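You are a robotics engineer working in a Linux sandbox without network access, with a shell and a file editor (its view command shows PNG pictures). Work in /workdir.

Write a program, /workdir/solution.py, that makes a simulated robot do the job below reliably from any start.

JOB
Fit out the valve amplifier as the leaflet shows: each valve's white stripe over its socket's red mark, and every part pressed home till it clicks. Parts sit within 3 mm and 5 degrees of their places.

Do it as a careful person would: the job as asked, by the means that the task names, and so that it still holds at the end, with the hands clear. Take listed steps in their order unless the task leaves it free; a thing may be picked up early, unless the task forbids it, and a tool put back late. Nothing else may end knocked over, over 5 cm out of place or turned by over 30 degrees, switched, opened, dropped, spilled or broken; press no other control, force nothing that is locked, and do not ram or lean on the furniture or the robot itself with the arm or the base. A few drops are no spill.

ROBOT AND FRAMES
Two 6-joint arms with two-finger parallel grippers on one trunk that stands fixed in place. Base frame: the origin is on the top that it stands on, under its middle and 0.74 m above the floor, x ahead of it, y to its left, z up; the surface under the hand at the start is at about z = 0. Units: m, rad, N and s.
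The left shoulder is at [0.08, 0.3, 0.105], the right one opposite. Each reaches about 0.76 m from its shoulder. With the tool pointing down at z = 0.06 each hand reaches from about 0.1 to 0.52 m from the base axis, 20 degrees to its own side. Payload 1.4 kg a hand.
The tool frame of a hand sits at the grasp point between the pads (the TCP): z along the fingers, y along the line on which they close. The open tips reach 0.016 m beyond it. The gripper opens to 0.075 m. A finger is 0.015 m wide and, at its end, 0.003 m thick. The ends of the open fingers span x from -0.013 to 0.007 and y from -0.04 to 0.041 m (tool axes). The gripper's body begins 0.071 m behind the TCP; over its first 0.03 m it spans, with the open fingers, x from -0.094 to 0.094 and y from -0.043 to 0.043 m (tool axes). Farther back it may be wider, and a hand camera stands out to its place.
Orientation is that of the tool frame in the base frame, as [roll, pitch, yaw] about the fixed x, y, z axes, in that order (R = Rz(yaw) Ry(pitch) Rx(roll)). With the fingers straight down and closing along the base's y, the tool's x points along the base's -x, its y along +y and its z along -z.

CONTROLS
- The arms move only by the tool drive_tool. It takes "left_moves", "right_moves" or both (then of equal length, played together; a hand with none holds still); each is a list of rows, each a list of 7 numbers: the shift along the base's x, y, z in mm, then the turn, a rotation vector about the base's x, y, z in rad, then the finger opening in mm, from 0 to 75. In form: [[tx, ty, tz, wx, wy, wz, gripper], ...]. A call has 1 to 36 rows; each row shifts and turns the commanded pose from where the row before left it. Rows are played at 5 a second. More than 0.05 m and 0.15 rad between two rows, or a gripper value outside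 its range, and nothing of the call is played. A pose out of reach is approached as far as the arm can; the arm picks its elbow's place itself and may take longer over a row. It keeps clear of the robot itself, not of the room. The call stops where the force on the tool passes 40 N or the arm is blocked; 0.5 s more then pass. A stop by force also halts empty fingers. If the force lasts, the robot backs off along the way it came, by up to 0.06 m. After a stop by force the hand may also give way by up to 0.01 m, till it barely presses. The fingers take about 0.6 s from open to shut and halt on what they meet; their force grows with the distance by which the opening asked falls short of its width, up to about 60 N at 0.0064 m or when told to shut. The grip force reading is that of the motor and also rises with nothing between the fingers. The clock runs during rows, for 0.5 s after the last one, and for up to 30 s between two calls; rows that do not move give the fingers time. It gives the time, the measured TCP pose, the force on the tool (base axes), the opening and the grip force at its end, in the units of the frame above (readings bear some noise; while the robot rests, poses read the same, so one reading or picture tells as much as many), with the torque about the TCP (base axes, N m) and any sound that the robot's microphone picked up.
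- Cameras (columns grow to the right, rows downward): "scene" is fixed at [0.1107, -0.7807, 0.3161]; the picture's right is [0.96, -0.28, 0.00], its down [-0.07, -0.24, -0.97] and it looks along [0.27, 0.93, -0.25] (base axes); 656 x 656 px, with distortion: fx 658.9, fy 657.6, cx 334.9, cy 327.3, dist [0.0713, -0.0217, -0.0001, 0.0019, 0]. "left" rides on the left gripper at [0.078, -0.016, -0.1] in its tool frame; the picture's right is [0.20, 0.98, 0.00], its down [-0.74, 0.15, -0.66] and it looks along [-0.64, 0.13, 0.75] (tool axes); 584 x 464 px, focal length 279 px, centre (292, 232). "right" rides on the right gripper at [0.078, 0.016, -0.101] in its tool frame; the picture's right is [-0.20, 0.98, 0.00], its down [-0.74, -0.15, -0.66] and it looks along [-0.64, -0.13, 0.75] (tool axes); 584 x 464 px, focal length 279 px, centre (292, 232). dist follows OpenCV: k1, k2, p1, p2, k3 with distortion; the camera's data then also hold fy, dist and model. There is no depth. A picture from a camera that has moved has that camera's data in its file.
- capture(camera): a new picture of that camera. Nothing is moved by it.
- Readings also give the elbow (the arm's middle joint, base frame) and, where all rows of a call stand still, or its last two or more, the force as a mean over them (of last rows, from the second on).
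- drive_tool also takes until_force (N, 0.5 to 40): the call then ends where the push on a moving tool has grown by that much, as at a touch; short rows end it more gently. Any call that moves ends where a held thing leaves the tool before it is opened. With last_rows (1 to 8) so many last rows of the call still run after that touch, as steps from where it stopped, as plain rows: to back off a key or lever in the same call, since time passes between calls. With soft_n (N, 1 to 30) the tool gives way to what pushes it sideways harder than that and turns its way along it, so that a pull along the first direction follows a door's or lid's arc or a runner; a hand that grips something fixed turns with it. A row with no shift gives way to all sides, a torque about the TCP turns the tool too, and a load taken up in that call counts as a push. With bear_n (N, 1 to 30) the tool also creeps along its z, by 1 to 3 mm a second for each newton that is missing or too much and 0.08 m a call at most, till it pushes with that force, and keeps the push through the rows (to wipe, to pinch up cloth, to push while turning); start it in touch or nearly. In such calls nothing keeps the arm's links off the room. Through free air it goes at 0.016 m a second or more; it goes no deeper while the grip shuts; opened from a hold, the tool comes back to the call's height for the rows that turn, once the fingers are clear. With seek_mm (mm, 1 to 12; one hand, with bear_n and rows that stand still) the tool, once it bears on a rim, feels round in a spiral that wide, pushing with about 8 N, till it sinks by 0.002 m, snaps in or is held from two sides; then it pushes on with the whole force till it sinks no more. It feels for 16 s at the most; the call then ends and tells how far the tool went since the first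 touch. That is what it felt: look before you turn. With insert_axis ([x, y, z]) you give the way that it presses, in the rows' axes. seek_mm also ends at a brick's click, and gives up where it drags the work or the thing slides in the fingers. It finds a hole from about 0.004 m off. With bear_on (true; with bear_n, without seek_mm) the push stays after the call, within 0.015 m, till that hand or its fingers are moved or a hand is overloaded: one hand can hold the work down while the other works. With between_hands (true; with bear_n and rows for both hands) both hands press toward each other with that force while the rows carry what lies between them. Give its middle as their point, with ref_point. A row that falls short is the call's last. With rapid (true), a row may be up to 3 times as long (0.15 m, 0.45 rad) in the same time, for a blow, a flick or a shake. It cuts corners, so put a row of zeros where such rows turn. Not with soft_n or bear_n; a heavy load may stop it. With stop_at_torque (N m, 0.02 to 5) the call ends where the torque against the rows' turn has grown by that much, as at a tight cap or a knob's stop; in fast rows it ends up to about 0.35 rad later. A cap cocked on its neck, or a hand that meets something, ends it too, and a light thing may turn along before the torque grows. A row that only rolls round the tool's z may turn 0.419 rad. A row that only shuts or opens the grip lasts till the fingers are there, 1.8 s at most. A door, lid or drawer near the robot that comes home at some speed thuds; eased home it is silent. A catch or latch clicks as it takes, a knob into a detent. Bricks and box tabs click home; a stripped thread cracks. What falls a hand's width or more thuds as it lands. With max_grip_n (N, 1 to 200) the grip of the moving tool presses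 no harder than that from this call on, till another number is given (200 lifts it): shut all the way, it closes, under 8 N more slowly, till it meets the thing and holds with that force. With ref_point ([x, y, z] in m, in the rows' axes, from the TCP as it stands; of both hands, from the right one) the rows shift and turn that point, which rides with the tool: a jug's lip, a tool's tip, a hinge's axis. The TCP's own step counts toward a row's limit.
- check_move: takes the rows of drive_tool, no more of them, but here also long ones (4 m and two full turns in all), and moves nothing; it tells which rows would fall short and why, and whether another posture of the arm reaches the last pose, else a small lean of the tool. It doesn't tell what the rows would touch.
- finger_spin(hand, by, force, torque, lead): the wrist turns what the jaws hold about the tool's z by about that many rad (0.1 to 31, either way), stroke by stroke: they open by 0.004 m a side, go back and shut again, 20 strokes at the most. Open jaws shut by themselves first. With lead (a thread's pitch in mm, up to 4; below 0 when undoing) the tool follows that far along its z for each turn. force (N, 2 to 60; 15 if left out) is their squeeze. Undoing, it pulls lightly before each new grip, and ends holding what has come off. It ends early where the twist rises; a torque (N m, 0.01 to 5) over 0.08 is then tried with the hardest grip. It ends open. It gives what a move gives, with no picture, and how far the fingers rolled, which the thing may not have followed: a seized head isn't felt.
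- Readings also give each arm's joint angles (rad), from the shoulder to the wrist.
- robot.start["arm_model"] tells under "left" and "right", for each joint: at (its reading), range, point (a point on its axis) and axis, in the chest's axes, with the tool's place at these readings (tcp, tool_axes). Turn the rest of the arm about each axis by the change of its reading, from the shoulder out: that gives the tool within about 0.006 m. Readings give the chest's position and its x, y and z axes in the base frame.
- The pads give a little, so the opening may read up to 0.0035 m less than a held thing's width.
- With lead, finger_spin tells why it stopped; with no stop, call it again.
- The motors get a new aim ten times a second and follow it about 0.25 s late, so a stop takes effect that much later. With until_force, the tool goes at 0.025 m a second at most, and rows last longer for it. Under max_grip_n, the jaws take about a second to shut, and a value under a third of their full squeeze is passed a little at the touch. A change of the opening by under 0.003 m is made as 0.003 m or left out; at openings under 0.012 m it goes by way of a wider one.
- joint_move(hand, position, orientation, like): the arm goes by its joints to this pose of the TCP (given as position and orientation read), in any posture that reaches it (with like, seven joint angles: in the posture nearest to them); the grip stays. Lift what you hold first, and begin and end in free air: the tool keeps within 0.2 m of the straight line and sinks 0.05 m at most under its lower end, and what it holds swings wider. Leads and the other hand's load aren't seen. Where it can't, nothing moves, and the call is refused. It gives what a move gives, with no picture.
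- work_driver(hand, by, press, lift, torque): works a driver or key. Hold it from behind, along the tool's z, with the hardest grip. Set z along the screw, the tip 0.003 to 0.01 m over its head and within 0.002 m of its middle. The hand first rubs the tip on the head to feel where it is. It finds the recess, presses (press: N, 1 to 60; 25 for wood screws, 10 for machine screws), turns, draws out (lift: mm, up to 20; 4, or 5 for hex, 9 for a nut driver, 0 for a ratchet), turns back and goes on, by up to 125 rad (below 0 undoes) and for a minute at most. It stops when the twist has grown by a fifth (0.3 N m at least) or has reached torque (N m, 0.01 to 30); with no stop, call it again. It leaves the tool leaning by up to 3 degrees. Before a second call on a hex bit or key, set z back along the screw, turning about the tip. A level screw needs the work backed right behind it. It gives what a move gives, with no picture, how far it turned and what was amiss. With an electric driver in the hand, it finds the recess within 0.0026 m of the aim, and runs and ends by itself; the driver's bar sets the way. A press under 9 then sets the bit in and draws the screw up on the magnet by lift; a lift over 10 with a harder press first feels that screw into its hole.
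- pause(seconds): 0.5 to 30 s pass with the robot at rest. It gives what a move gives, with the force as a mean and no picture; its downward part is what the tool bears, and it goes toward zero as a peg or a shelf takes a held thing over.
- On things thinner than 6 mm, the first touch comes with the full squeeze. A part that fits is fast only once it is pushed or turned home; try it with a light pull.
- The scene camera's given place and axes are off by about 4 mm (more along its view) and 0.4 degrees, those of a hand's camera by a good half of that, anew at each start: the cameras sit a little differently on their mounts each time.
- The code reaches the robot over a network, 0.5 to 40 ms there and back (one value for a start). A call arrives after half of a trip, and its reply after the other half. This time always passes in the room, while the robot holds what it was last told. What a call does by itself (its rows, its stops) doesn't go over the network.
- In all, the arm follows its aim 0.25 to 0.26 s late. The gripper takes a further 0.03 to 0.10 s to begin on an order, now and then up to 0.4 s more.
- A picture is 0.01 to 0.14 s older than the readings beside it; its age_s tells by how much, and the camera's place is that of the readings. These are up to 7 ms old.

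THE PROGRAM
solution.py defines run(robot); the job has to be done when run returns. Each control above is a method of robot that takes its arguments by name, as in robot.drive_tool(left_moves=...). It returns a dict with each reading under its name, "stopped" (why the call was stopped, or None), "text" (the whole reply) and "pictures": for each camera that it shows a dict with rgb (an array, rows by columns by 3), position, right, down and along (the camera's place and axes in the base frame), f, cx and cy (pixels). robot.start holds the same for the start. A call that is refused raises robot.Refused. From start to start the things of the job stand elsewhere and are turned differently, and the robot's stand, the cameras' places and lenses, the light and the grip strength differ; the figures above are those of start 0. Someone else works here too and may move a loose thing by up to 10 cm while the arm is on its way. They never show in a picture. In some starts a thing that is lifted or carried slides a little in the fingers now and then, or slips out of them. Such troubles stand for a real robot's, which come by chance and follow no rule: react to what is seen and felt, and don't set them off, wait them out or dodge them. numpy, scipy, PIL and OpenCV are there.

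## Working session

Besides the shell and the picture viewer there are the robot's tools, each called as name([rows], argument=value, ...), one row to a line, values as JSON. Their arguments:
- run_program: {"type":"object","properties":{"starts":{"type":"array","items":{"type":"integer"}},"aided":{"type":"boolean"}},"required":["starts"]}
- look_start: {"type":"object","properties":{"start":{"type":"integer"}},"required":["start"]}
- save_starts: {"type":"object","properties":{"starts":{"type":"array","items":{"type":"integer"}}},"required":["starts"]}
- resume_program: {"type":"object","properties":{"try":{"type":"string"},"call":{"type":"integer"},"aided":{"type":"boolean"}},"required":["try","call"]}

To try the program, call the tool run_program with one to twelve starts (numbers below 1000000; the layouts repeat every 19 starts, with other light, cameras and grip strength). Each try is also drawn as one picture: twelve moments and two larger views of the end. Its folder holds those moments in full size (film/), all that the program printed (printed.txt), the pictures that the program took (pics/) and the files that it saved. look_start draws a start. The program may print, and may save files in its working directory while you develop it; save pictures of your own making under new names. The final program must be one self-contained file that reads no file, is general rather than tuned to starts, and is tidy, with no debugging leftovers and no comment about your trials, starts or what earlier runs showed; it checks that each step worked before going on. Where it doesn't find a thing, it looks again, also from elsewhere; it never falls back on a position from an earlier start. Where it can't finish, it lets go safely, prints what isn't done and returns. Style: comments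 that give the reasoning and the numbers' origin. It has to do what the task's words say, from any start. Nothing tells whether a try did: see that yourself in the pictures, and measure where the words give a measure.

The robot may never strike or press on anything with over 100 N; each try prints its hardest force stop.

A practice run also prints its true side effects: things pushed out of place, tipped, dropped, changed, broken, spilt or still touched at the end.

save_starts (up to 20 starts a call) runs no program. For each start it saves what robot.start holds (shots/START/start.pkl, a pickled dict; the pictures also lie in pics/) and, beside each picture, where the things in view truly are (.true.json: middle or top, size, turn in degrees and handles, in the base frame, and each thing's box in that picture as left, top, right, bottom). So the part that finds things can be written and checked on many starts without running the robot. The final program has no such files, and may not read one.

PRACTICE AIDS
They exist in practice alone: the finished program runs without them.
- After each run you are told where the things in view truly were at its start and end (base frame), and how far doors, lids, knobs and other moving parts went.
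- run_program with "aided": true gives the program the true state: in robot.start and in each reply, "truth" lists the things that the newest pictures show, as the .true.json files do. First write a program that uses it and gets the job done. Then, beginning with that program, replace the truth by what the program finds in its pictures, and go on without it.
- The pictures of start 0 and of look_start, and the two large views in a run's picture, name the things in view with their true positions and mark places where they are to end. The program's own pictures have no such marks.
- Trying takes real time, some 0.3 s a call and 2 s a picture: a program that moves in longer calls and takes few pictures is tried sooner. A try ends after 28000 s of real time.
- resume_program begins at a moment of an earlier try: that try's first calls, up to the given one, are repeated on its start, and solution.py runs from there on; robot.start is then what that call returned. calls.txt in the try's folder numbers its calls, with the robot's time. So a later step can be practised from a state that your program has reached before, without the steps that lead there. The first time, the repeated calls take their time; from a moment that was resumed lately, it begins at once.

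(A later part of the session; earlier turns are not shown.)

```bash
cd /workdir && cat src/c_hand.py src/d_things.py src/e_belief.py src/h_cell.py
```

```text
# ---------------------------------------------------------------- the hand's shape
# In tool axes and millimetres, from square-on pictures of the gripper. A finger is a wedge: its
# edge on the camera's side is straight, the other sweeps back to the body.
# Rows: z, least x, greatest x, thickness.
FINGER = np.array([[16, -5, 7, 3], [0, -21, 8, 7], [-20, -39, 9, 12], [-40, -62, 9, 20],
                   [-51, -94, 10, 27], [-66, -94, 10, 27]], float)
BODY = (-94, 8, 47, -92, -64)


def finger_corners(side, opening, slices=FINGER):
    inner = opening / MM / 2
    return MM * np.array([[x, side * (inner + out), z] for z, low, high, thick in slices
                          for x in (low, high) for out in (0, thick)])


def mask_own_hand(picture, camera_in_tool, opening, margin=5):
    """Marks the part of a hand camera's picture that the gripper itself fills."""
    low, high, half, back, front = BODY
    body = MM * np.array([[x, y, z] for x in (low, high) for y in (-half - 8, half + 8) for z in (back - 20, front)])
    pieces = [body] + [finger_corners(side, opening, FINGER[i:i + 2])
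                       for side in (-1, 1) for i in range(len(FINGER) - 1)]
    filled = np.zeros_like(picture.open)
    for piece in pieces:
        pixels = picture.pixels(apply(inverse(camera_in_tool), piece))
        cv2.fillConvexPoly(filled, cv2.convexHull(np.rint(pixels).astype(np.int32)), 1)
    picture.open = 1 - cv2.dilate(filled, cv2.getStructuringElement(cv2.MORPH_ELLIPSE, (2 * margin + 1,) * 2))


def finger_balls(opening):
    """Rows of centre and radius of balls that fill both fingers."""
    rows, z = [], FINGER[0, 0] - 2
    while z > FINGER[-1, 0]:
        low, high, thick = (np.interp(-z, -FINGER[:, 0], FINGER[:, i]) for i in (1, 2, 3))
        radius = max(thick / 2, 2.5)
        for x in np.linspace(low + 0.7 * radius, high - 0.7 * radius, 2 + int((high - low) / radius / 2.2)):
            rows += [[x, side * (opening / MM / 2 + thick / 2), z, radius] for side in (-1, 1)]
        z -= 1.4 * radius
    return MM * np.array(rows)


def palm_balls(camera):
    """The same for the gripper's body, its motor, and the camera on its stalk."""
    rows = [[x, y, -78, 16] for x in np.linspace(-82, -4, 5) for y in np.linspace(-35, 35, 4)]
    rows += [[-82, 0, -100, 16]] + [[-44, 0, z, 32] for z in (-110, -135, -160, -185)]
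    eye = camera / MM + [7, 0, -6]
    rows += [[*eye, 18]] + [[*(eye + share * ([-14, 0, -120] - eye)), 8] for share in np.linspace(0.2, 1, 6)]
    return MM * np.array(rows)


# ---------------------------------------------------------------- the things
# Sizes are in millimetres, measured by fitting these outlines to hand-camera pictures from many
# sides. A thing's origin is the middle of its foot; a valve's is the underside of its base.
# Its solids are what a hand keeps clear of, its screens what hides other things from a camera,
# and its cores what hides its own edges. A loose part stands at the height "stands": on a ring on
# a tray, or else on a tray (4 mm) or the table. Its outline scores up to "chance" on other things.

def level(z):
    return np.array([0.0, 0.0, z])


class Amplifier:
    """Its x runs from the balance to the volume shaft; the red marks face its -y."""

    name = "amplifier"
    DECK, SOCKET_TOP, TRANSFORMER_TOP = 46.0, 62.0, 94.0
    SOCKET_Y, SHAFT_X, SHAFT_Y, SHAFT_TOP = -4.0, 36.0, -56.0, 61.0
    # x, radius, thin holes (x, y), thick holes (x, y), the mark's middle and half length
    SOCKETS = [(-68.0, 20.9, (5.4, -5.54), (6.19, 6.06), -17.4, 2.5),
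               (0.0, 15.86, (4.59, -4.7), (5.26, 5.16), -13.3, 1.5),
               (68.0, 20.9, (5.4, -5.54), (6.19, 6.06), -17.4, 2.5)]

    def __init__(self):
        deck = self.DECK
        self.solids = [box(0, 0, 114, 82, 1, deck - 1), cylinder(0, 60, 13.3, deck, 87.2)]
        self.solids += [cylinder(x, self.SOCKET_Y, radius - 0.6, deck, self.SOCKET_TOP)
                        for x, radius, *_ in self.SOCKETS]
        self.solids += [box(side * 55, 60.2, 31.7, 18.9, deck, self.TRANSFORMER_TOP) for side in (-1, 1)]
        self.screens = self.cores = self.solids

    def draw(self, out):
        deck, top, eye, y = self.DECK, self.SOCKET_TOP, out.eye, self.SOCKET_Y
        for x, radius, thin, thick, mark, half in self.SOCKETS:
            out.ring(np.array([x, y, top]), radius - 0.42, LIGHT, half="far")
            out.ring(np.array([x, y, deck]), radius, LIGHT, half="near")
            out.flanks((x, y), [(deck, radius), (top - 1, radius)], LIGHT)
            for side in (-1, 1):
                out.ring(np.array([x + side * thin[0], y + thin[1], top]), 1.43, DARK, 0.6)
                out.ring(np.array([x + side * thick[0], y + thick[1], top]), 1.93, DARK, 0.6)
                out.line([x + side * 1.16, y + mark - half, top], [x + side * 1.16, y + mark + half, top],
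                         [side, 0, 0], DARK, pitch=1.5)
        for side in (-1, 1):
            # The wooden cheeks, the shafts, and those top edges of a transformer that face away.
            out.line([side * 103.16, -80, 45.37], [side * 103.16, 80, 45.37], [-side, 0, 0], RED)
            if side * eye[0] < 114.39:
                out.line([side * 114.39, -80, 45.37], [side * 114.39, 80, 45.37], [side, 0, 0], RED)
            out.ring(np.array([side * self.SHAFT_X, self.SHAFT_Y, self.SHAFT_TOP]), 2.13, ANY, 0.5)
            z = self.TRANSFORMER_TOP
            for edge, way in ((41.3, -1), (79.1, 1)):
                if way * (eye[1] - edge) < 0:
                    out.line([side * 27, edge, z], [side * 83, edge, z], [0, way, 0], DARK)
            for edge, way in ((23.3, -1), (86.8, 1)):
                if way * (side * eye[0] - edge) < 0:
                    out.line([side * edge, 46, z], [side * edge, 75, z], [side * way, 0, 0], DARK)
        out.line([-100, -82.89, deck], [100, -82.89, deck], [0, -1, 0], DARK)
        if eye[1] < 82.27:
            out.line([-100, 82.27, deck], [100, 82.27, deck], [0, 1, 0], DARK)
        # The blue capacitor and the two printed words.
        out.ring(np.array([0, 60, 87.2]), 13.57, BLUE, half="far")
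        out.ring(np.array([0, 60, deck]), 13.57, BLUE, half="near")
        out.flanks((0, 60), [(deck, 13.57), (87.2, 13.57)], BLUE)
        for left, right in ((-80.36, -54.0), (58.15, 83.79)):
            out.line([left, -68.0, deck], [right, -68.0, deck], [0, -1, 0], LIGHT)
            out.line([left, -63.6, deck], [right, -63.6, deck], [0, 1, 0], LIGHT)
            out.line([left, -67, deck], [left, -64.6, deck], [-1, 0, 0], LIGHT)
            out.line([right, -67, deck], [right, -64.6, deck], [1, 0, 0], LIGHT)


class Valve:
    """The white stripe is on the base's -y side."""

    PINS, stands, chance = 14.0, 19.0, 0.2

    def __init__(self, name, colour, radius, base, discs, disc_radius, glass, dome):
        self.name, self.colour, self.radius, self.base = name, colour, radius, base
        self.discs, self.disc_radius, self.glass, self.dome = discs, disc_radius, glass, dome
        self.height = dome[-1][0]
        self.widest = max(radius, max(r for _, r in glass))
        self.solids = [cylinder(0, 0, self.widest, 0, self.height), cylinder(0, 0, 10, -self.PINS, 0)]
        self.cores = [cylinder(0, 0, radius - 1, 0, base - 1), cylinder(0, 0, 6, *discs),
                      cylinder(0, 0, dome[0][1] - 2, dome[0][0] + 1, dome[0][0] + 4)]
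        self.cores += [cylinder(0, 0, disc_radius - 0.5, z - 2, z - 0.2) for z in discs]
        self.screens = self.cores

    def draw(self, out):
        radius, base = self.radius, self.base
        out.flanks((0, 0), [(0.5, radius), (base - 0.5, radius)], self.colour)
        out.ring(level(0), radius - 0.25, self.colour, half="near")
        out.ring(level(base), radius + 0.2, self.colour, half="far")
        for z in self.discs:
            out.ring(level(z), self.disc_radius, LIGHT, half="near")
        out.ring(level(self.dome[0][0]), self.dome[0][1], ANY, half="near")
        out.flanks((0, 0), self.dome)
        out.flanks((0, 0), self.glass, DARK, 0.5)
        if -out.eye[1] > radius + 0.3 * abs(out.eye[0]):
            y = -radius - 0.4
            for side in (-1, 1):
                out.line([side * 1.69, y, 1.5], [side * 1.69, y, base - 0.6], [side, 0, 0], LIGHT, pitch=1.5)


class Guard:
    """A brass cage. Its three rings are drawn; the thin rods between them are not."""

    name, height, widest, stands, chance = "guard", 116.0, 24.7, 3.0, 0.2
    RINGS = [(0, 11.3, 24.7, 21.2), (56.1, 59.7, 24.7, 21.2), (100.5, 116, 24.4, 21.1)]
    solids, cores = [cylinder(0, 0, widest, 0, height)], []
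    screens = [cylinder(0, 0, outer, low, high) for low, high, outer, _ in RINGS]

    def draw(self, out):
        for low, high, outer, inner in self.RINGS:
            out.flanks((0, 0), [(low, outer), (high, outer)], YELLOW)
            if out.eye[2] > high:
                out.ring(level(high), outer, YELLOW, half="far")
                out.ring(level(low), outer, YELLOW, half="near")
                out.bore(low, high, inner, -YELLOW)
        out.ring(level(self.height), 21.1, ANY, 0.5, half="far")
        out.ring(level(self.height), 24.4, ANY, 0.5, half="near")


class Drum:
    """A plain upright cylinder: the can, which has a hole in its top, or a knob."""

    stands, chance = 2.0, 0.3

    def __init__(self, name, radius, height, colour=ANY, hole=0.0):
        self.name, self.widest, self.height, self.colour, self.hole = name, radius, height, colour, hole
        self.solids = self.screens = [cylinder(0, 0, radius, 0, height)]
        self.cores = [cylinder(0, 0, radius - 0.7, 0, height - 0.2)]

    def draw(self, out):
        radius, top = self.widest, level(self.height)
        out.ring(top, radius, self.colour, half="far")
        out.ring(top, radius, ANY, half="near")
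        out.flanks((0, 0), [(1, radius), (self.height, radius)], self.colour)
        out.ring(level(0), radius, self.colour, 0.5, half="near")
        if self.hole:
            out.ring(top, self.hole, DARK)


class OpenFingers:
    """The silhouette of the two fingers at their widest, in tool axes, as their own camera has it."""

    # z, how far the outer edge stands out from the pad, x of the pad's far edge
    EDGES = [(13, 2.25, -9.05), (7, 3.32, -14.56), (0, 4.56, -20.08), (-12, 6.65, -27.93), (-28, 13.21, -38.68)]

    def draw(self, out):
        for side in (-1, 1):
            pad = side * 37.5
            for (z0, out0, x0), (z1, out1, x1) in zip(self.EDGES, self.EDGES[1:]):
                out.line([7.13, pad + side * out0, z0], [7.13, pad + side * out1, z1], [0, side, 0], DARK, pitch=1.5)
                out.line([x0, pad + side * 0.22, z0], [x1, pad + side * 0.22, z1], [-1, 0, 0], DARK, pitch=1.5)
            out.line([-4, pad, 16.49], [5, pad, 16.49], [0, 0, 1], DARK, pitch=1.0)


AMPLIFIER = Amplifier()
LARGE_VALVE = Valve("large valve", DARK, 15.64, 21.05, (32.8, 70.42), 11.79,
                    [(23, 14.28), (45, 16.98), (57, 18.21), (66, 17.78), (76, 13.5), (86.16, 12.4)],
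                    [(86.16, 12.11), (89, 9.74), (92, 3.2), (93, 0.1)])
SMALL_VALVE = Valve("small valve", RED, 13.55, 16.03, (28.69, 49.23), 10.3,
                    [(18, 12.5), (54, 12.5), (59.31, 11.7)],
                    [(59.31, 11.43), (61, 8.5), (63, 4.5), (64, 0.1)])
GUARD = Guard()
CAN = Drum("shield can", 18.05, 86.0, hole=6.54)
BRASS_KNOB = Drum("brass knob", 11.6, 20.0, BRASS)
SILVER_KNOB = Drum("silver knob", 15.5, 20.0)
STAND = Drum("stand", 20.1, 15.0, hole=10.5)


# ---------------------------------------------------------------- what is believed
# One Kalman filter holds the errors of both arms and the poses of all things, so that every
# picture also calibrates the arm that took it.

class Unknown:
    """A pose, or six angles, that the belief estimates; a step of it has six numbers."""

    def __init__(self, value, first):
        self.value, self.span = value, slice(first, first + 6)

    def after(self, step):
        return self.value @ nudge(step) if self.value.ndim == 2 else self.value + step


class Belief:
    def __init__(self):
        self.unknowns, self.spread = [], np.zeros((0, 0))

    def add(self, value, spread):
        unknown = Unknown(value, len(self.spread))
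        self.unknowns.append(unknown)
        self.spread = np.pad(self.spread, (0, 6))
        self.reset(unknown, value, spread)
        return unknown

    def reset(self, unknown, value, spread):
        self.fade(unknown, 0.0, spread)
        unknown.value = value

    def fade(self, unknown, keep, spread):
        """Keeps only a share of what is known of the unknown; spread is that of knowing nothing."""
        keep = keep * np.ones(6)
        self.spread[unknown.span] *= keep[:, None]
        self.spread[:, unknown.span] *= keep
        self.loosen(unknown, (1 - np.outer(keep, keep)) * spread)

    def loosen(self, unknown, spread):
        self.spread[unknown.span, unknown.span] += spread

    def slopes(self, measure, unknowns):
        """How a nudge of the pose measure() grows with the steps of all unknowns."""
        middle, out = measure(), np.zeros((6, len(self.spread)))
        for unknown in unknowns:
            kept = unknown.value
            for i, step in enumerate(1e-5 * np.eye(6)):
                unknown.value = unknown.after(step)
                out[:, unknown.span.start + i] = step_between(middle, measure()) / 1e-5
                unknown.value = kept
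        return out

    def spread_in(self, measure, unknowns):
        slopes = self.slopes(measure, unknowns)
        return slopes @ self.spread @ slopes.T

    def learn(self, measure, unknowns, fit, noise):
        """Takes in a fit of the pose measure(); noise is the error that its edges have in common."""
        soften = np.linalg.inv(np.eye(6) + fit.information @ noise)
        information, drive = soften @ fit.information, soften @ fit.drive
        before = [unknown.value for unknown in self.unknowns]
        step = np.zeros(len(self.spread))
        for _ in range(2):
            slopes = self.slopes(measure, unknowns)
            gain = self.spread @ slopes.T @ np.linalg.inv(np.eye(6) + information @ slopes @ self.spread @ slopes.T)
            step = gain @ (drive + information @ (step_between(measure(), fit.place) + slopes @ step))
            for unknown, value in zip(self.unknowns, before):
                unknown.value = value
                unknown.value = unknown.after(step[unknown.span])
        self.spread = self.spread - gain @ information @ slopes @ self.spread
        self.spread = (self.spread + self.spread.T) / 2


def plausibility(fit, expected, spread):
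    """The log likelihood of a fit, but for a constant, if its pose is expected with this spread."""
    pull = fit.drive + fit.information @ step_between(expected, fit.place)
    widen = np.eye(6) + spread @ fit.information
    return (pull @ np.linalg.solve(widen, spread @ pull) - np.linalg.slogdet(widen)[1]) / 2


class Thing:
    """One thing of the job. Its pose is kept relative to what bears it: a hand, the amplifier, or
    (with no bearer) the table."""

    def __init__(self, belief, kind, place, spread):
        self.kind, self.bearer, self.own = kind, None, belief.add(place, spread)

    def place(self):
        return self.own.value if self.bearer is None else self.bearer.place() @ self.own.value

    def unknowns(self):
        return [self.own] + (self.bearer.unknowns() if self.bearer else [])

    def solids(self):
        place = self.place()
        return [solid.moved(place) for solid in self.kind.solids]


# ---------------------------------------------------------------- the work cell

def fit_noise(place):
    """The error that all edges of one fit have in common, from what the outlines leave out.

    An outline that is a little too wide or too narrow shifts the thing along the line of sight.
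    """
    sight = np.r_[inverse(place)[:3, 3], 0, 0, 0]
    return spread_of(np.array([0.2, 0.2, 0.3]), 0.15) + 0.006 ** 2 * np.outer(sight, sight)


class Shot(Picture):
    """A picture from a hand. Its camera's pose gets better as the arm's errors become known."""

    def __init__(self, cell, arm):
        super().__init__(cell.capture(arm))
        self.arm, self.angles, self.backlash = arm, arm.read, arm.backlash.value
        self.neighbour = cell.other(arm).shape()
        mask_own_hand(self, arm.lens.value, arm.opening())
        if arm.load and isinstance(arm.load.kind, Drum):
            # A knob stands out in front of the fingers, whose mask would cover most of it.
            kind = arm.load.kind
            rims = [[(kind.widest + 2) * math.cos(a), (kind.widest + 2) * math.sin(a), z]
                    for a in np.arange(0, 360, 15) * DEG for z in (-2, kind.height + 2)]
            pixels = self.pixels(apply(inverse(arm.lens.value) @ arm.load.own.value, MM * np.array(rims)))
            cv2.fillConvexPoly(self.open, cv2.convexHull(np.rint(pixels).astype(np.int32)), 1)

    def fresh(self):
        return length(self.arm.read - self.angles) < 0.002

    def camera(self):
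        arm = self.arm
        if self.fresh():
            return arm.place() @ arm.lens.value
        return arm.foot.value @ arm.chain.tool(self.angles + self.backlash + arm.offsets.value) @ arm.lens.value


class Cell:
    def __init__(self, robot):
        self.robot, self.state, self.clicks = robot, robot.start, 0
        self.belief, self.things, self.amplifier = Belief(), [], None
        self.arms = [Arm(self, "left"), Arm(self, "right")]

    def hear(self, reply):
        self.clicks += any(word in str(reply.get("heard")) for word in ("snap", "click"))
        return reply

    def take(self, state):
        self.state = self.hear(state)
        for arm in self.arms:
            arm.take_readings()
        return state

    def capture(self, arm):
        return self.hear(self.robot.capture(camera=arm.side))["pictures"][arm.side]

    def other(self, arm):
        return self.arms[1 - self.arms.index(arm)]

    def add(self, kind, place, spread):
        self.things.append(Thing(self.belief, kind, place, spread))
        return self.things[-1]

    def loose(self):
        """The parts that stand on the table or a tray."""
        return [thing for thing in self.things if not thing.bearer and thing.kind not in (AMPLIFIER, STAND)]

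    def fitted(self):
        return [thing for thing in self.things if thing.bearer is self.amplifier]

    def find_fingers(self, arm):
        """Measures the camera's place on the hand from the open fingers in its picture."""
        def table(eye):
            out = Outline(eye)
            OpenFingers().draw(out)
            return out.table()

        def seen():
            return inverse(arm.lens.value)
        fit = search_outline(Picture(self.capture(arm)), table, seen(), self.belief.spread_in(seen, [arm.lens]))
        if fit.share > 0.6:
            self.belief.learn(seen, [arm.lens], fit, spread_of(0.4, 0.5))
        return fit.share > 0.6

    def outline(self, kind, place, neighbour, thing=None):
        """Gives the table of the edges of a kind, or a thing, at a place, as far as the other
        things and the neighbouring arm leave them in view."""
        back = inverse(place)
        screens = kind.cores + [neighbour.moved(back)]
        for other in self.things:
            if other is not thing:
                relative = other.own.value if thing and other.bearer is thing else back @ other.place()
                screens += [screen.moved(relative) for screen in other.kind.screens]

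        def table(eye):
            out = Outline(eye)
            kind.draw(out)
            return out.table(screens)
        return table

    def measure(self, picture, thing, jump=None, least=0.0, start=None):
        """Fits a thing near where it is expected, and learns from it if enough of it shows.

        jump is the covariance of a sudden move, such as a slide in the fingers. It is allowed for
        only where the picture speaks for one. start is a pose in the camera's frame to fit from,
        if there is a better one than that expected.
        """
        arm = picture.arm
        unknowns = list(dict.fromkeys(arm.unknowns() + [arm.lens] + thing.unknowns()))

        def seen():
            return inverse(picture.camera()) @ thing.place()
        outline = self.outline(thing.kind, thing.place(), picture.neighbour, thing)
        noise = fit_noise(seen())
        if not picture.fresh():
            noise = noise + spread_of(1.0, 0.3, inverse(seen())[:3, 3])
        spread = self.belief.spread_in(seen, unknowns) + noise
        reach = 2 * spread + spread_of(1.0, 0.5)
        fit = search_outline(picture, outline, *((seen(), reach) if start is None else (start, spread_of(3, 1))))
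        if jump is not None:
            far = search_outline(picture, outline, seen(), reach + jump)
            if far.share > max(fit.share + 0.1, 0.5):
                fit = far
            if fit.good and plausibility(fit, seen(), spread + jump) > plausibility(fit, seen(), spread) + 6:
                self.belief.loosen(thing.own, jump)
        fit.good &= fit.share >= least
        if fit.good:
            self.belief.learn(seen, unknowns, fit, noise)
        return fit
```

```bash
cd /workdir && cat src/i_plan.py src/j_grasp.py src/j_views.py src/l_task.py
```

```text
# ---------------------------------------------------------------- free ways

def solid_balls(solid):
    """Balls that stand for a carried cylinder: along its axis, and small ones round its two rims."""
    radius, small = solid.half[0], 3 * MM
    ring = (radius - small) * np.array([[math.cos(a), math.sin(a)] for a in np.arange(8) * 45 * DEG])
    rows = [[x, y, z, small] for x, y in ring for z in (small, solid.height - small)]
    rows += [[0, 0, z, radius] for z in np.arange(radius, solid.height - radius, radius / 2)]
    rows = np.array(rows)
    return np.c_[apply(solid.place, rows[:, :3]), rows[:, 3]]


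class Room:
    """What an arm has to keep clear of, as things stand now."""

    # Clutter that is not part of the job goes unseen. Away from the places where it works, the
    # hand therefore keeps above the height of the job's own things, and higher still at the back
    # of the table, where the leaflet stands. Only the fingers go lower than the rim of a tray.
    CLUTTER, BACK, RIM = 0.15, 0.5, 0.014
    # The robot's post, as wide as check_move takes it to be.
    POST = [cylinder(0, 0, 68, 0, 100), Solid(pose([-0.012, 0, 0.08], turn_by([0, -20 * DEG, 0])), 0.044, 0.6)]

    def __init__(self, cell, arm, opening=None, besides=(), work=(), carrying=True, postures=None):
        self.arm, self.opening = arm, arm.opening() if opening is None else opening
        other = cell.other(arm)
        self.solids = self.POST + other.pedestal
        self.solids += [solid for thing in cell.things if thing is not arm.load and thing not in besides
                        for solid in thing.solids()]
        self.work = np.reshape(work, (-1, 3))
        centres, radii = other.balls(np.array([other.joints()] if postures is None else postures), other.opening())
        big = radii > 10 * MM
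        self.neighbour = centres[:, big].reshape(-1, 3), np.tile(radii[big], len(centres))
        self.load = np.zeros((0, 4))
        if arm.load and carrying:
            self.load = np.vstack([solid_balls(solid.moved(arm.load.own.value)) for solid in arm.load.kind.solids])

    def gap(self, joints):
        """The least clearance in each posture."""
        centres, radii = self.arm.balls(joints, self.opening)
        tool = self.arm.tool(joints)
        load = self.load[:, :3] @ np.swapaxes(tool[:, :3, :3], 1, 2) + tool[:, None, :3, 3]
        centres, radii = np.concatenate([load, centres], 1), np.r_[self.load[:, 3], radii]
        hand, outer, upper = centres[:, :-12], centres[:, :-6], centres[:, -6:]
        big = radii > 10 * MM
        # The fingertips have to come close to the table for a knob, so for them it counts as lower.
        gaps = centres[..., 2] + np.where(big, -self.RIM, 14 * MM)
        away = length(outer[..., None, :2] - self.work[:, :2]).min(-1, initial=1.0)
        gaps[:, :-6] -= np.clip(away - 0.15, 0, self.CLUTTER + 1.4 * np.maximum(outer[..., 0] - self.BACK, 0))
        for solid in self.arm.pedestal:
            gaps[:, :-12] = np.minimum(gaps[:, :-12], solid.distance(hand))
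        for solid in self.solids:
            near = length(centres - solid.middle()) < solid.size() + 0.09
            gaps[near] = np.minimum(gaps[near], solid.distance(centres[near]))
        gaps = (gaps - radii).min(1)
        own = length(hand[:, big[:-12], None] - upper[:, None]).min(2) - radii[:-12][big[:-12]] - 0.035
        apart = length(centres[:, big, None] - self.neighbour[0]) - radii[big, None] - self.neighbour[1]
        # The robot itself refuses to bring its arms nearer to each other than about 30 mm.
        return np.min([gaps, own.min(1), apart.min((1, 2)) - 0.03], 0)

    def route(self, start, goal, margin):
        """Postures that lead from start to goal, or None.

        Two trees of free ways grow at random from the two ends till they meet. The margin is kept
        everywhere but near an end that is tighter than that.
        """
        ends, random = np.array([start, goal]), np.random.default_rng(0)
        tight = self.gap(ends) - 1 * MM

        def reach(a, b):
            path = np.linspace(a, b, 2 + int(np.abs(b - a).max() / 0.04))
            needed = np.minimum((tight + 0.03 * length(path[:, None] - ends)).min(1), margin)
            return path[np.argmin(np.r_[self.gap(path[1:]) >= needed[1:], False])]

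        def joined(a, b):
            return length(reach(a, b) - b) < 1e-6
        trees = [[start]], [[goal]]
        for turn in range(3000):
            mine, other = trees[turn % 2], trees[1 - turn % 2]
            way = mine[random.integers(len(mine))]
            if turn:
                target = way[-1] + random.uniform(0.05, 0.5) * random.normal(size=6)
                if self.arm.chain.slack(target - self.arm.offsets.value) < 0.1 or target[2] < 0.7:
                    continue
                way = way + [reach(way[-1], target)]
                if length(way[-1] - way[-2]) < 0.05:
                    continue
                mine.append(way)
            nearest = min(other, key=lambda way_there: length(way_there[-1] - way[-1]))
            if joined(way[-1], nearest[-1]):
                corners, route = (way + nearest[::-1])[::-1 if turn % 2 else 1], [start]
                while len(corners) > 1:
                    skip = next((i for i in range(len(corners) - 1, 1, -1) if joined(corners[0], corners[i])), 1)
                    corners = corners[skip:]
                    route.append(corners[0])
                return route[1:]
        return None


def travel(cell, arm, goal, margin=15 * MM):
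    """Takes the tool to a pose. Out of a tight spot, and into one, it goes slowly and plumb."""
    room = Room(cell, arm, max(arm.order, arm.opening()), work=[arm.place()[:3, 3], goal[:3, 3]])
    lifts = np.arange(0, 0.17, 0.02)
    ladders = []
    for end, seed in ((arm.place(), arm.joints()), (goal, None)):
        joints, slack = arm.solve(np.array([raised(end, lift) for lift in lifts]), seed)
        count = np.argmax(np.r_[slack[0] > 0 or seed is not None, slack[1:] > 0.04, False] == 0)
        if not count:
            raise Trouble(f"the {arm.side} arm does not reach")
        gaps = room.gap(joints[:count])
        ladders.append((joints[:count], int(np.argmax(np.minimum(gaps, margin + 8 * MM) - 0.01 * lifts[:count]))))
    (start, up), (end, down) = ladders
    route = room.route(start[up], end[down], margin)
    if route is None:
        raise Trouble(f"the {arm.side} arm has no free way")
    if up:
        arm.go(raised(arm.place(), lifts[up]))
    arm.follow(route, room.gap)
    if down:
        arm.go(goal)


def park(cell, arm):
    if length(arm.place()[:3, 3] - arm.parking[:3, 3]) > 30 * MM:
        travel(cell, arm, arm.parking)


# ---------------------------------------------------------------- how to hold a part

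class Step:
    """One part of the leaflet: its seat on the amplifier and how it gets there (millimetres).

    grip is the TCP's height on the part; mouth is how far above its seat the part meets its
    guide, and clear how far above its seat it is free of everything.
    """

    def __init__(self, name, kind, seat, grip, mouth, clear, tilt):
        self.name, self.kind, self.seat = name, kind, upright(*np.array(seat) * MM)
        self.grip, self.mouth, self.clear, self.tilt = grip * MM, mouth * MM, clear * MM, tilt * DEG
        self.keyed = isinstance(kind, Valve)
        # Under 12 N a valve sinks 7 mm into its holes and the others 12 mm or more; on a rim, 2 mm.
        self.sunk = (4.5 if self.keyed else 8) * MM
        # How far it may slide down in the fingers and still be held by its straight flanks.
        self.leeway = min(12.0, kind.height / 5) * MM
        self.opening = min(WIDE_OPEN, (2 * kind.widest + 22) * MM)
        self.release = (2 * kind.widest + 9) * MM
        # How far the hand has to rise for its fingertips to be well above the part.
        self.exit = (kind.height + 24 - grip) * MM
        self.done = False


def leaflet():
    amp = AMPLIFIER
    y, top, deck = amp.SOCKET_Y, amp.SOCKET_TOP, amp.DECK
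    return [Step("first large valve", LARGE_VALVE, (-68, y, top), 55, 14, 14, 30),
            Step("second large valve", LARGE_VALVE, (68, y, top), 55, 14, 14, 30),
            Step("small valve", SMALL_VALVE, (0, y, top), 47, 14, 14, 30),
            Step("shield can", CAN, (0, y, deck), 70, 16, 80, 30),
            Step("first guard", GUARD, (-68, y, deck), 99, 16, 109, 35),
            Step("second guard", GUARD, (68, y, deck), 99, 16, 109, 35),
            Step("balance knob", BRASS_KNOB, (-amp.SHAFT_X, amp.SHAFT_Y, deck + 3), 20, 12, 12, 15),
            Step("volume knob", SILVER_KNOB, (amp.SHAFT_X, amp.SHAFT_Y, deck + 3), 20, 12, 12, 15)]


# The grasps that are weighed: every tilt with every heading, the latter counted from a yaw.
TILTS, HEADINGS = np.meshgrid(np.arange(-20, 81, 5) * DEG, np.arange(0, 360, 10) * DEG, indexing="ij")
# The hardest push that is planned for: push fits need up to 30 N, and the robot stops at 40 N.
FIRM = 33.0


def grasp_costs(cell, arm, foot, grip, rise, opening, besides, push=0.0):
    """How awkward it is to hold a thing that stands at foot, and to rise from there, by grasp.

    Infinite where a joint would come to its end or the hand would touch something.
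    """
    turns = tool_turn(HEADINGS.ravel() + yaw_of(foot), TILTS.ravel())
    costs = np.zeros(len(turns))
    room = Room(cell, arm, opening, besides, foot[:3, 3], carrying=False, postures=cell.other(arm).parked)
    for lift in (0, rise, rise / 2):
        left = np.flatnonzero(np.isfinite(costs))
        joints, slack = arm.solve(poses(foot[:3, 3] + (grip + lift) * UP, turns[left]))
        if push and not lift:
            slack = np.minimum(slack, 0.05 + arm.chain.slack(joints - arm.offsets.value + arm.lead(joints, push)))
        gap = np.zeros(len(left))
        gap[slack > 0.06] = room.gap(joints[slack > 0.06])
        cost = np.clip(1 - slack / 0.3, 0, 1) ** 2 + 3 * np.clip(1 - gap / (18 * MM), 0, 1) ** 2
        costs[left] = np.where(gap > 2 * MM, np.maximum(costs[left], cost), np.inf)
    return costs.reshape(TILTS.shape)


def hover_height(cell, foot, step):
    """How far a hand has to rise from holding a part at foot to be above all loose parts."""
    top = max(thing.place()[2, 3] + thing.kind.height * MM for thing in cell.loose())
    return top + 32 * MM - foot[2, 3] - step.grip


def pick_costs(cell, arm, thing, step, foot):
    return grasp_costs(cell, arm, foot, step.grip, hover_height(cell, foot, step), step.opening, [thing])


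def seat_costs(cell, arm, thing, step):
    seat = cell.amplifier.place() @ step.seat
    costs = grasp_costs(cell, arm, seat, step.grip, max(step.clear + 25 * MM, step.exit), step.release, [thing], FIRM)
    # The camera is on the side that the hand comes from, and should have a valve's stripe in view.
    return costs + ((TILTS - step.tilt) / (45 * DEG)) ** 2 + 0.3 * step.keyed * (np.sin(HEADINGS) < 0.5)


class Grasp:
    """The best way for an arm to take a part from one place to another, given their costs.

    The headings count from the yaw of the part and of the other place. A valve keeps its heading.
    """

    def __init__(self, arm, picks, puts, keyed):
        costs = picks + (puts if keyed else puts.min(1, keepdims=True))
        row, column = np.unravel_index(np.argmin(costs), costs.shape)
        self.arm, self.cost, self.tilt, self.heading = arm, costs[row, column], TILTS[row, 0], HEADINGS[0, column]
        self.put_heading = self.heading if keyed else HEADINGS[0, np.argmin(puts[row])]


def twists(arm, picks, seats, step):
    """The ways to turn a valve on its stand before it is taken: cost in all, angle, grasp."""
    for stroke in range(-17, 19):
        sweep = np.max([np.roll(picks, -k * np.sign(stroke), 1) for k in range(abs(stroke) + 1)], 0)
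        grasp = Grasp(arm, sweep, ((TILTS - step.tilt) / (45 * DEG)) ** 2, True)
        yield grasp.cost / 2 + (np.roll(picks, -stroke, 1) + seats).min(), stroke * HEADINGS[0, 1], grasp


# ---------------------------------------------------------------- where to look from

def bearing(arm, point):
    return math.atan2(point[1] - arm.base[1], point[0] - arm.base[0])


def view_poses(arm, target, distances):
    """Tool poses from which the target shows in the part of the picture that the hand leaves free."""
    heading, tilt, distance, aside = (grid.ravel() for grid in np.meshgrid(
        bearing(arm, target) + np.arange(-90, 91, 15) * DEG, np.arange(-10, 45, 13) * DEG, distances, [-0.55, 0, 0.55]))
    sight = unit(np.c_[aside, np.full(len(aside), -0.35), np.ones(len(aside))])
    turns = tool_turn(heading, tilt)
    return poses(target - (turns @ apply(arm.lens.value, distance[:, None] * sight)[..., None])[..., 0], turns)


def in_view(arm, tool, outline, place):
    """The rows of a thing's outline that the arm's camera would show with the tool at that pose."""
    seen = inverse(tool @ arm.lens.value) @ place
    table = outline(inverse(seen)[:3, 3])
    return table[arm.blank.shows(arm.blank.pixels(apply(seen, table[:, :3])))]


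def side_view(cell, arm, thing, place, postures):
    """The pose from which an arm best watches the other, in these postures, bring a thing to place.

    Good is a near view of much of the thing's foot and of the amplifier, across the line of sight
    of the camera on the working hand. None, if there is no room for the arm.
    """
    worker, amplifier, target = cell.other(arm), cell.amplifier, place[:3, 3]
    tools = view_poses(arm, target, [0.27, 0.32, 0.38])
    joints, slack = arm.solve(tools)
    free = np.flatnonzero(slack > 0.1)
    free = free[Room(cell, arm, 0.0, work=[target], postures=postures).gap(joints[free]) > 16 * MM]
    hand = Balls(*worker.balls(postures[-1], worker.opening()))
    outlines = cell.outline(thing.kind, place, hand, thing), cell.outline(AMPLIFIER, amplifier.place(), hand, amplifier)
    first_eye = apply(inverse(place), (worker.tool(postures[-1]) @ worker.lens.value)[:3, 3])

    def worth(tool):
        eye = apply(inverse(place), (tool @ arm.lens.value)[:3, 3])
        rows = in_view(arm, tool, outlines[0], place)
        foot = rows[:, 9] @ np.exp(-rows[:, 2] / (40 * MM)) + 0.1
        ground = in_view(arm, tool, outlines[1], amplifier.place())[:, 9].sum() + 0.1
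        across = 1.3 - (unit(eye[:2]) @ unit(first_eye[:2])) ** 2
        stripe = isinstance(thing.kind, Valve) and unit(eye[:2])[1] < -0.5
        return across * (1 + stripe) / (1 / foot + 3 / ground) / length(eye)
    return max(tools[np.random.default_rng(0).permutation(free)[:70]], key=worth, default=None)


# ---------------------------------------------------------------- taking and putting down

def heading_of(tool):
    return math.atan2(-tool[0, 1], tool[1, 1])


def in_hand_spread(thing, shift, turn):
    """Deviations in tool axes, about the TCP. The turns are those of a part 100 mm tall: a short
    one has less of a lever to be turned by, and its pictures could not tell a turn from a shift."""
    tool = inverse(thing.own.value)
    return spread_of(np.array(shift), np.array(turn) * max(0.25, thing.kind.height / 100), tool[:3, 3], tool[:3, :3])


def slide_spread(thing):
    """A part slides between the pads, mostly downward, and turns about the line they close on."""
    drop = spread_of(min(8, thing.kind.height / 7), 0, axes=np.diag([0, 0, 1]))
    return in_hand_spread(thing, (1.5, 0.3, 1.5), (1.5, 6, 1.5)) + drop


def check_hold(cell, arm, step, picture):
    """Measures the part in the hand, which may have slid, and sees that it is still held well."""
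    thing = arm.load
    if not cell.measure(picture, thing, slide_spread(thing)).good:
        raise Trouble(f"the {step.name} does not show where the hand had it")
    tcp = inverse(thing.own.value)[:3, 3]
    if tcp[2] - step.grip > step.leeway:
        raise Trouble(f"the {step.name} has slid in the fingers")


# A part that was shoved by about this much is still made out at a glance.
SHOVE = spread_of(np.array([8, 8, 0.5]), np.array([0.2, 0.2, 6]))


def take(cell, thing, step, grasp, lift=30 * MM):
    arm = grasp.arm

    def hold(height):
        foot = thing.place()
        return pose(foot[:3, 3] + (step.grip + height) * UP, tool_turn(yaw_of(foot) + grasp.heading, grasp.tilt))

    def check():
        picture = Shot(cell, arm)
        if not cell.measure(picture, thing, SHOVE).good:
            raise Trouble(f"the {thing.kind.name} is not where it was")
        return picture
    park(cell, cell.other(arm))
    above, arm.order = hover_height(cell, thing.place(), step), step.opening
    travel(cell, arm, hold(above))
    picture = check()
    for other in cell.loose():
        if other is not thing:
            cell.measure(picture, other)
    arm.go(hold(above - 10 * MM))
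    arm.go(hold(8 * MM))
    check()
    arm.settle(hold(0), np.zeros(3), 1.2 * MM)
    own, thing.home = inverse(arm.place()) @ thing.place(), thing.place()
    arm.fingers(0)
    if not arm.grips(thing.kind):
        arm.fingers(step.opening)
        raise Trouble(f"the fingers missed the {thing.kind.name}")
    # The pads centre the part between them.
    own[1, 3] -= apply(own, step.grip * UP)[1]
    thing.bearer, thing.own.value, arm.load = arm, own, thing
    cell.belief.reset(thing.own, own, in_hand_spread(thing, (1.5, 0.6, 1.5), (2.5, 2.5, 1.0)))
    arm.go(raised(arm.place(), lift))
    check_hold(cell, arm, step, Shot(cell, arm))


def let_go(cell, arm, step):
    """Opens the fingers, with the part still believed to be where the hand had it."""
    thing, place = arm.load, arm.load.place()
    arm.load, thing.bearer = None, None
    cell.belief.reset(thing.own, upright(*place[:3, 3], yaw_of(place)), spread_of(1.5, np.array([0.2, 0.2, 2])))
    arm.fingers(step.release)


def put_down(cell, arm, step, place):
    """Sets the part, which is right above a place, down there till it bears, and lets go."""
    thing = arm.load
    arm.settle(raised(place, 3 * MM) @ inverse(thing.own.value), thing.own.value[:3, 3], 1.2 * MM)
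    start = arm.chain.tool(arm.read)
    for _ in range(3):
        arm.push(start, 4.0, 4)
    arm.ease_off(start)
    let_go(cell, arm, step)
    arm.rise(step.exit)


def carry_to(cell, arm, step, place):
    hold = inverse(arm.load.own.value)
    travel(cell, arm, raised(place, 30 * MM) @ hold)
    cell.measure(Shot(cell, arm), arm.load, slide_spread(arm.load))
    put_down(cell, arm, step, place)


def twist(cell, valve, step, angle, grasp):
    """Turns a valve on its stand, lifted so little that its pins stay in the ring."""
    take(cell, valve, step, grasp, lift=4 * MM)
    count = math.ceil(abs(angle) / (30 * DEG))
    for done in range(1, count + 1):
        place = valve.home @ upright(0, 0, 0, angle * done / count)
        grasp.arm.go(raised(place, 4 * MM) @ inverse(valve.own.value))
    put_down(cell, grasp.arm, step, place)
    cell.measure(Shot(cell, grasp.arm), valve, SHOVE)


def bare_spots(cell):
    """Places between the arms where a picture shows a plain surface, the plainest first."""
    spots = area_of((0.11, -0.2), (0.35, 0.2), 0.03).reshape(-1, 3)
    for solid in Room.POST[:1] + [solid for thing in cell.things for solid in thing.solids()]:
        spots = spots[solid.distance(spots + 0.01 * UP) > 0.055]
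    disc = area_of((-0.04, -0.04), (0.04, 0.04), 0.005).reshape(-1, 3)
    points = spots[:, None] + disc[length(disc) < 0.042]
    search, roughness = Search(cell), np.full(len(spots), np.inf)
    for _ in range(2):
        picture = search.look_at(spots)
        pixels = picture.pixels(apply(inverse(picture.camera()), points))
        colours = picture.sample(pixels)
        hues = colours / (colours.sum(-1, keepdims=True) + 30)
        rough = colours.std(1).mean(-1) / (colours.mean((1, 2)) + 10) + 10 * hues.std(1).mean(-1)
        roughness = np.where(picture.shows(pixels).all(1), np.minimum(rough, roughness), roughness)
    return spots[[i for i in np.argsort(roughness)[:16] if roughness[i] < 0.2]]


def relay(cell, thing, step, picks, seats):
    """Sets a part down where an arm that can seat it has a better hold of it."""
    ways = []
    for spot in map(pose, bare_spots(cell)):
        there = {arm: pick_costs(cell, arm, thing, step, spot) for arm in cell.arms}
        onward = min(Grasp(arm, there[arm], seats[arm], False).cost for arm in cell.arms)
        for arm in cell.arms:
            grasp = Grasp(arm, picks[arm], there[arm], False)
            ways.append((grasp.cost + onward + 0.02 * len(ways), grasp, spot))
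    cost, grasp, spot = min(ways, key=lambda way: way[0], default=(np.inf, None, None))
    if np.isfinite(cost):
        take(cell, thing, step, grasp)
        carry_to(cell, grasp.arm, step, spot @ upright(0, 0, 0, grasp.put_heading - grasp.heading))
        cell.measure(Shot(cell, grasp.arm), thing, SHOVE)
```

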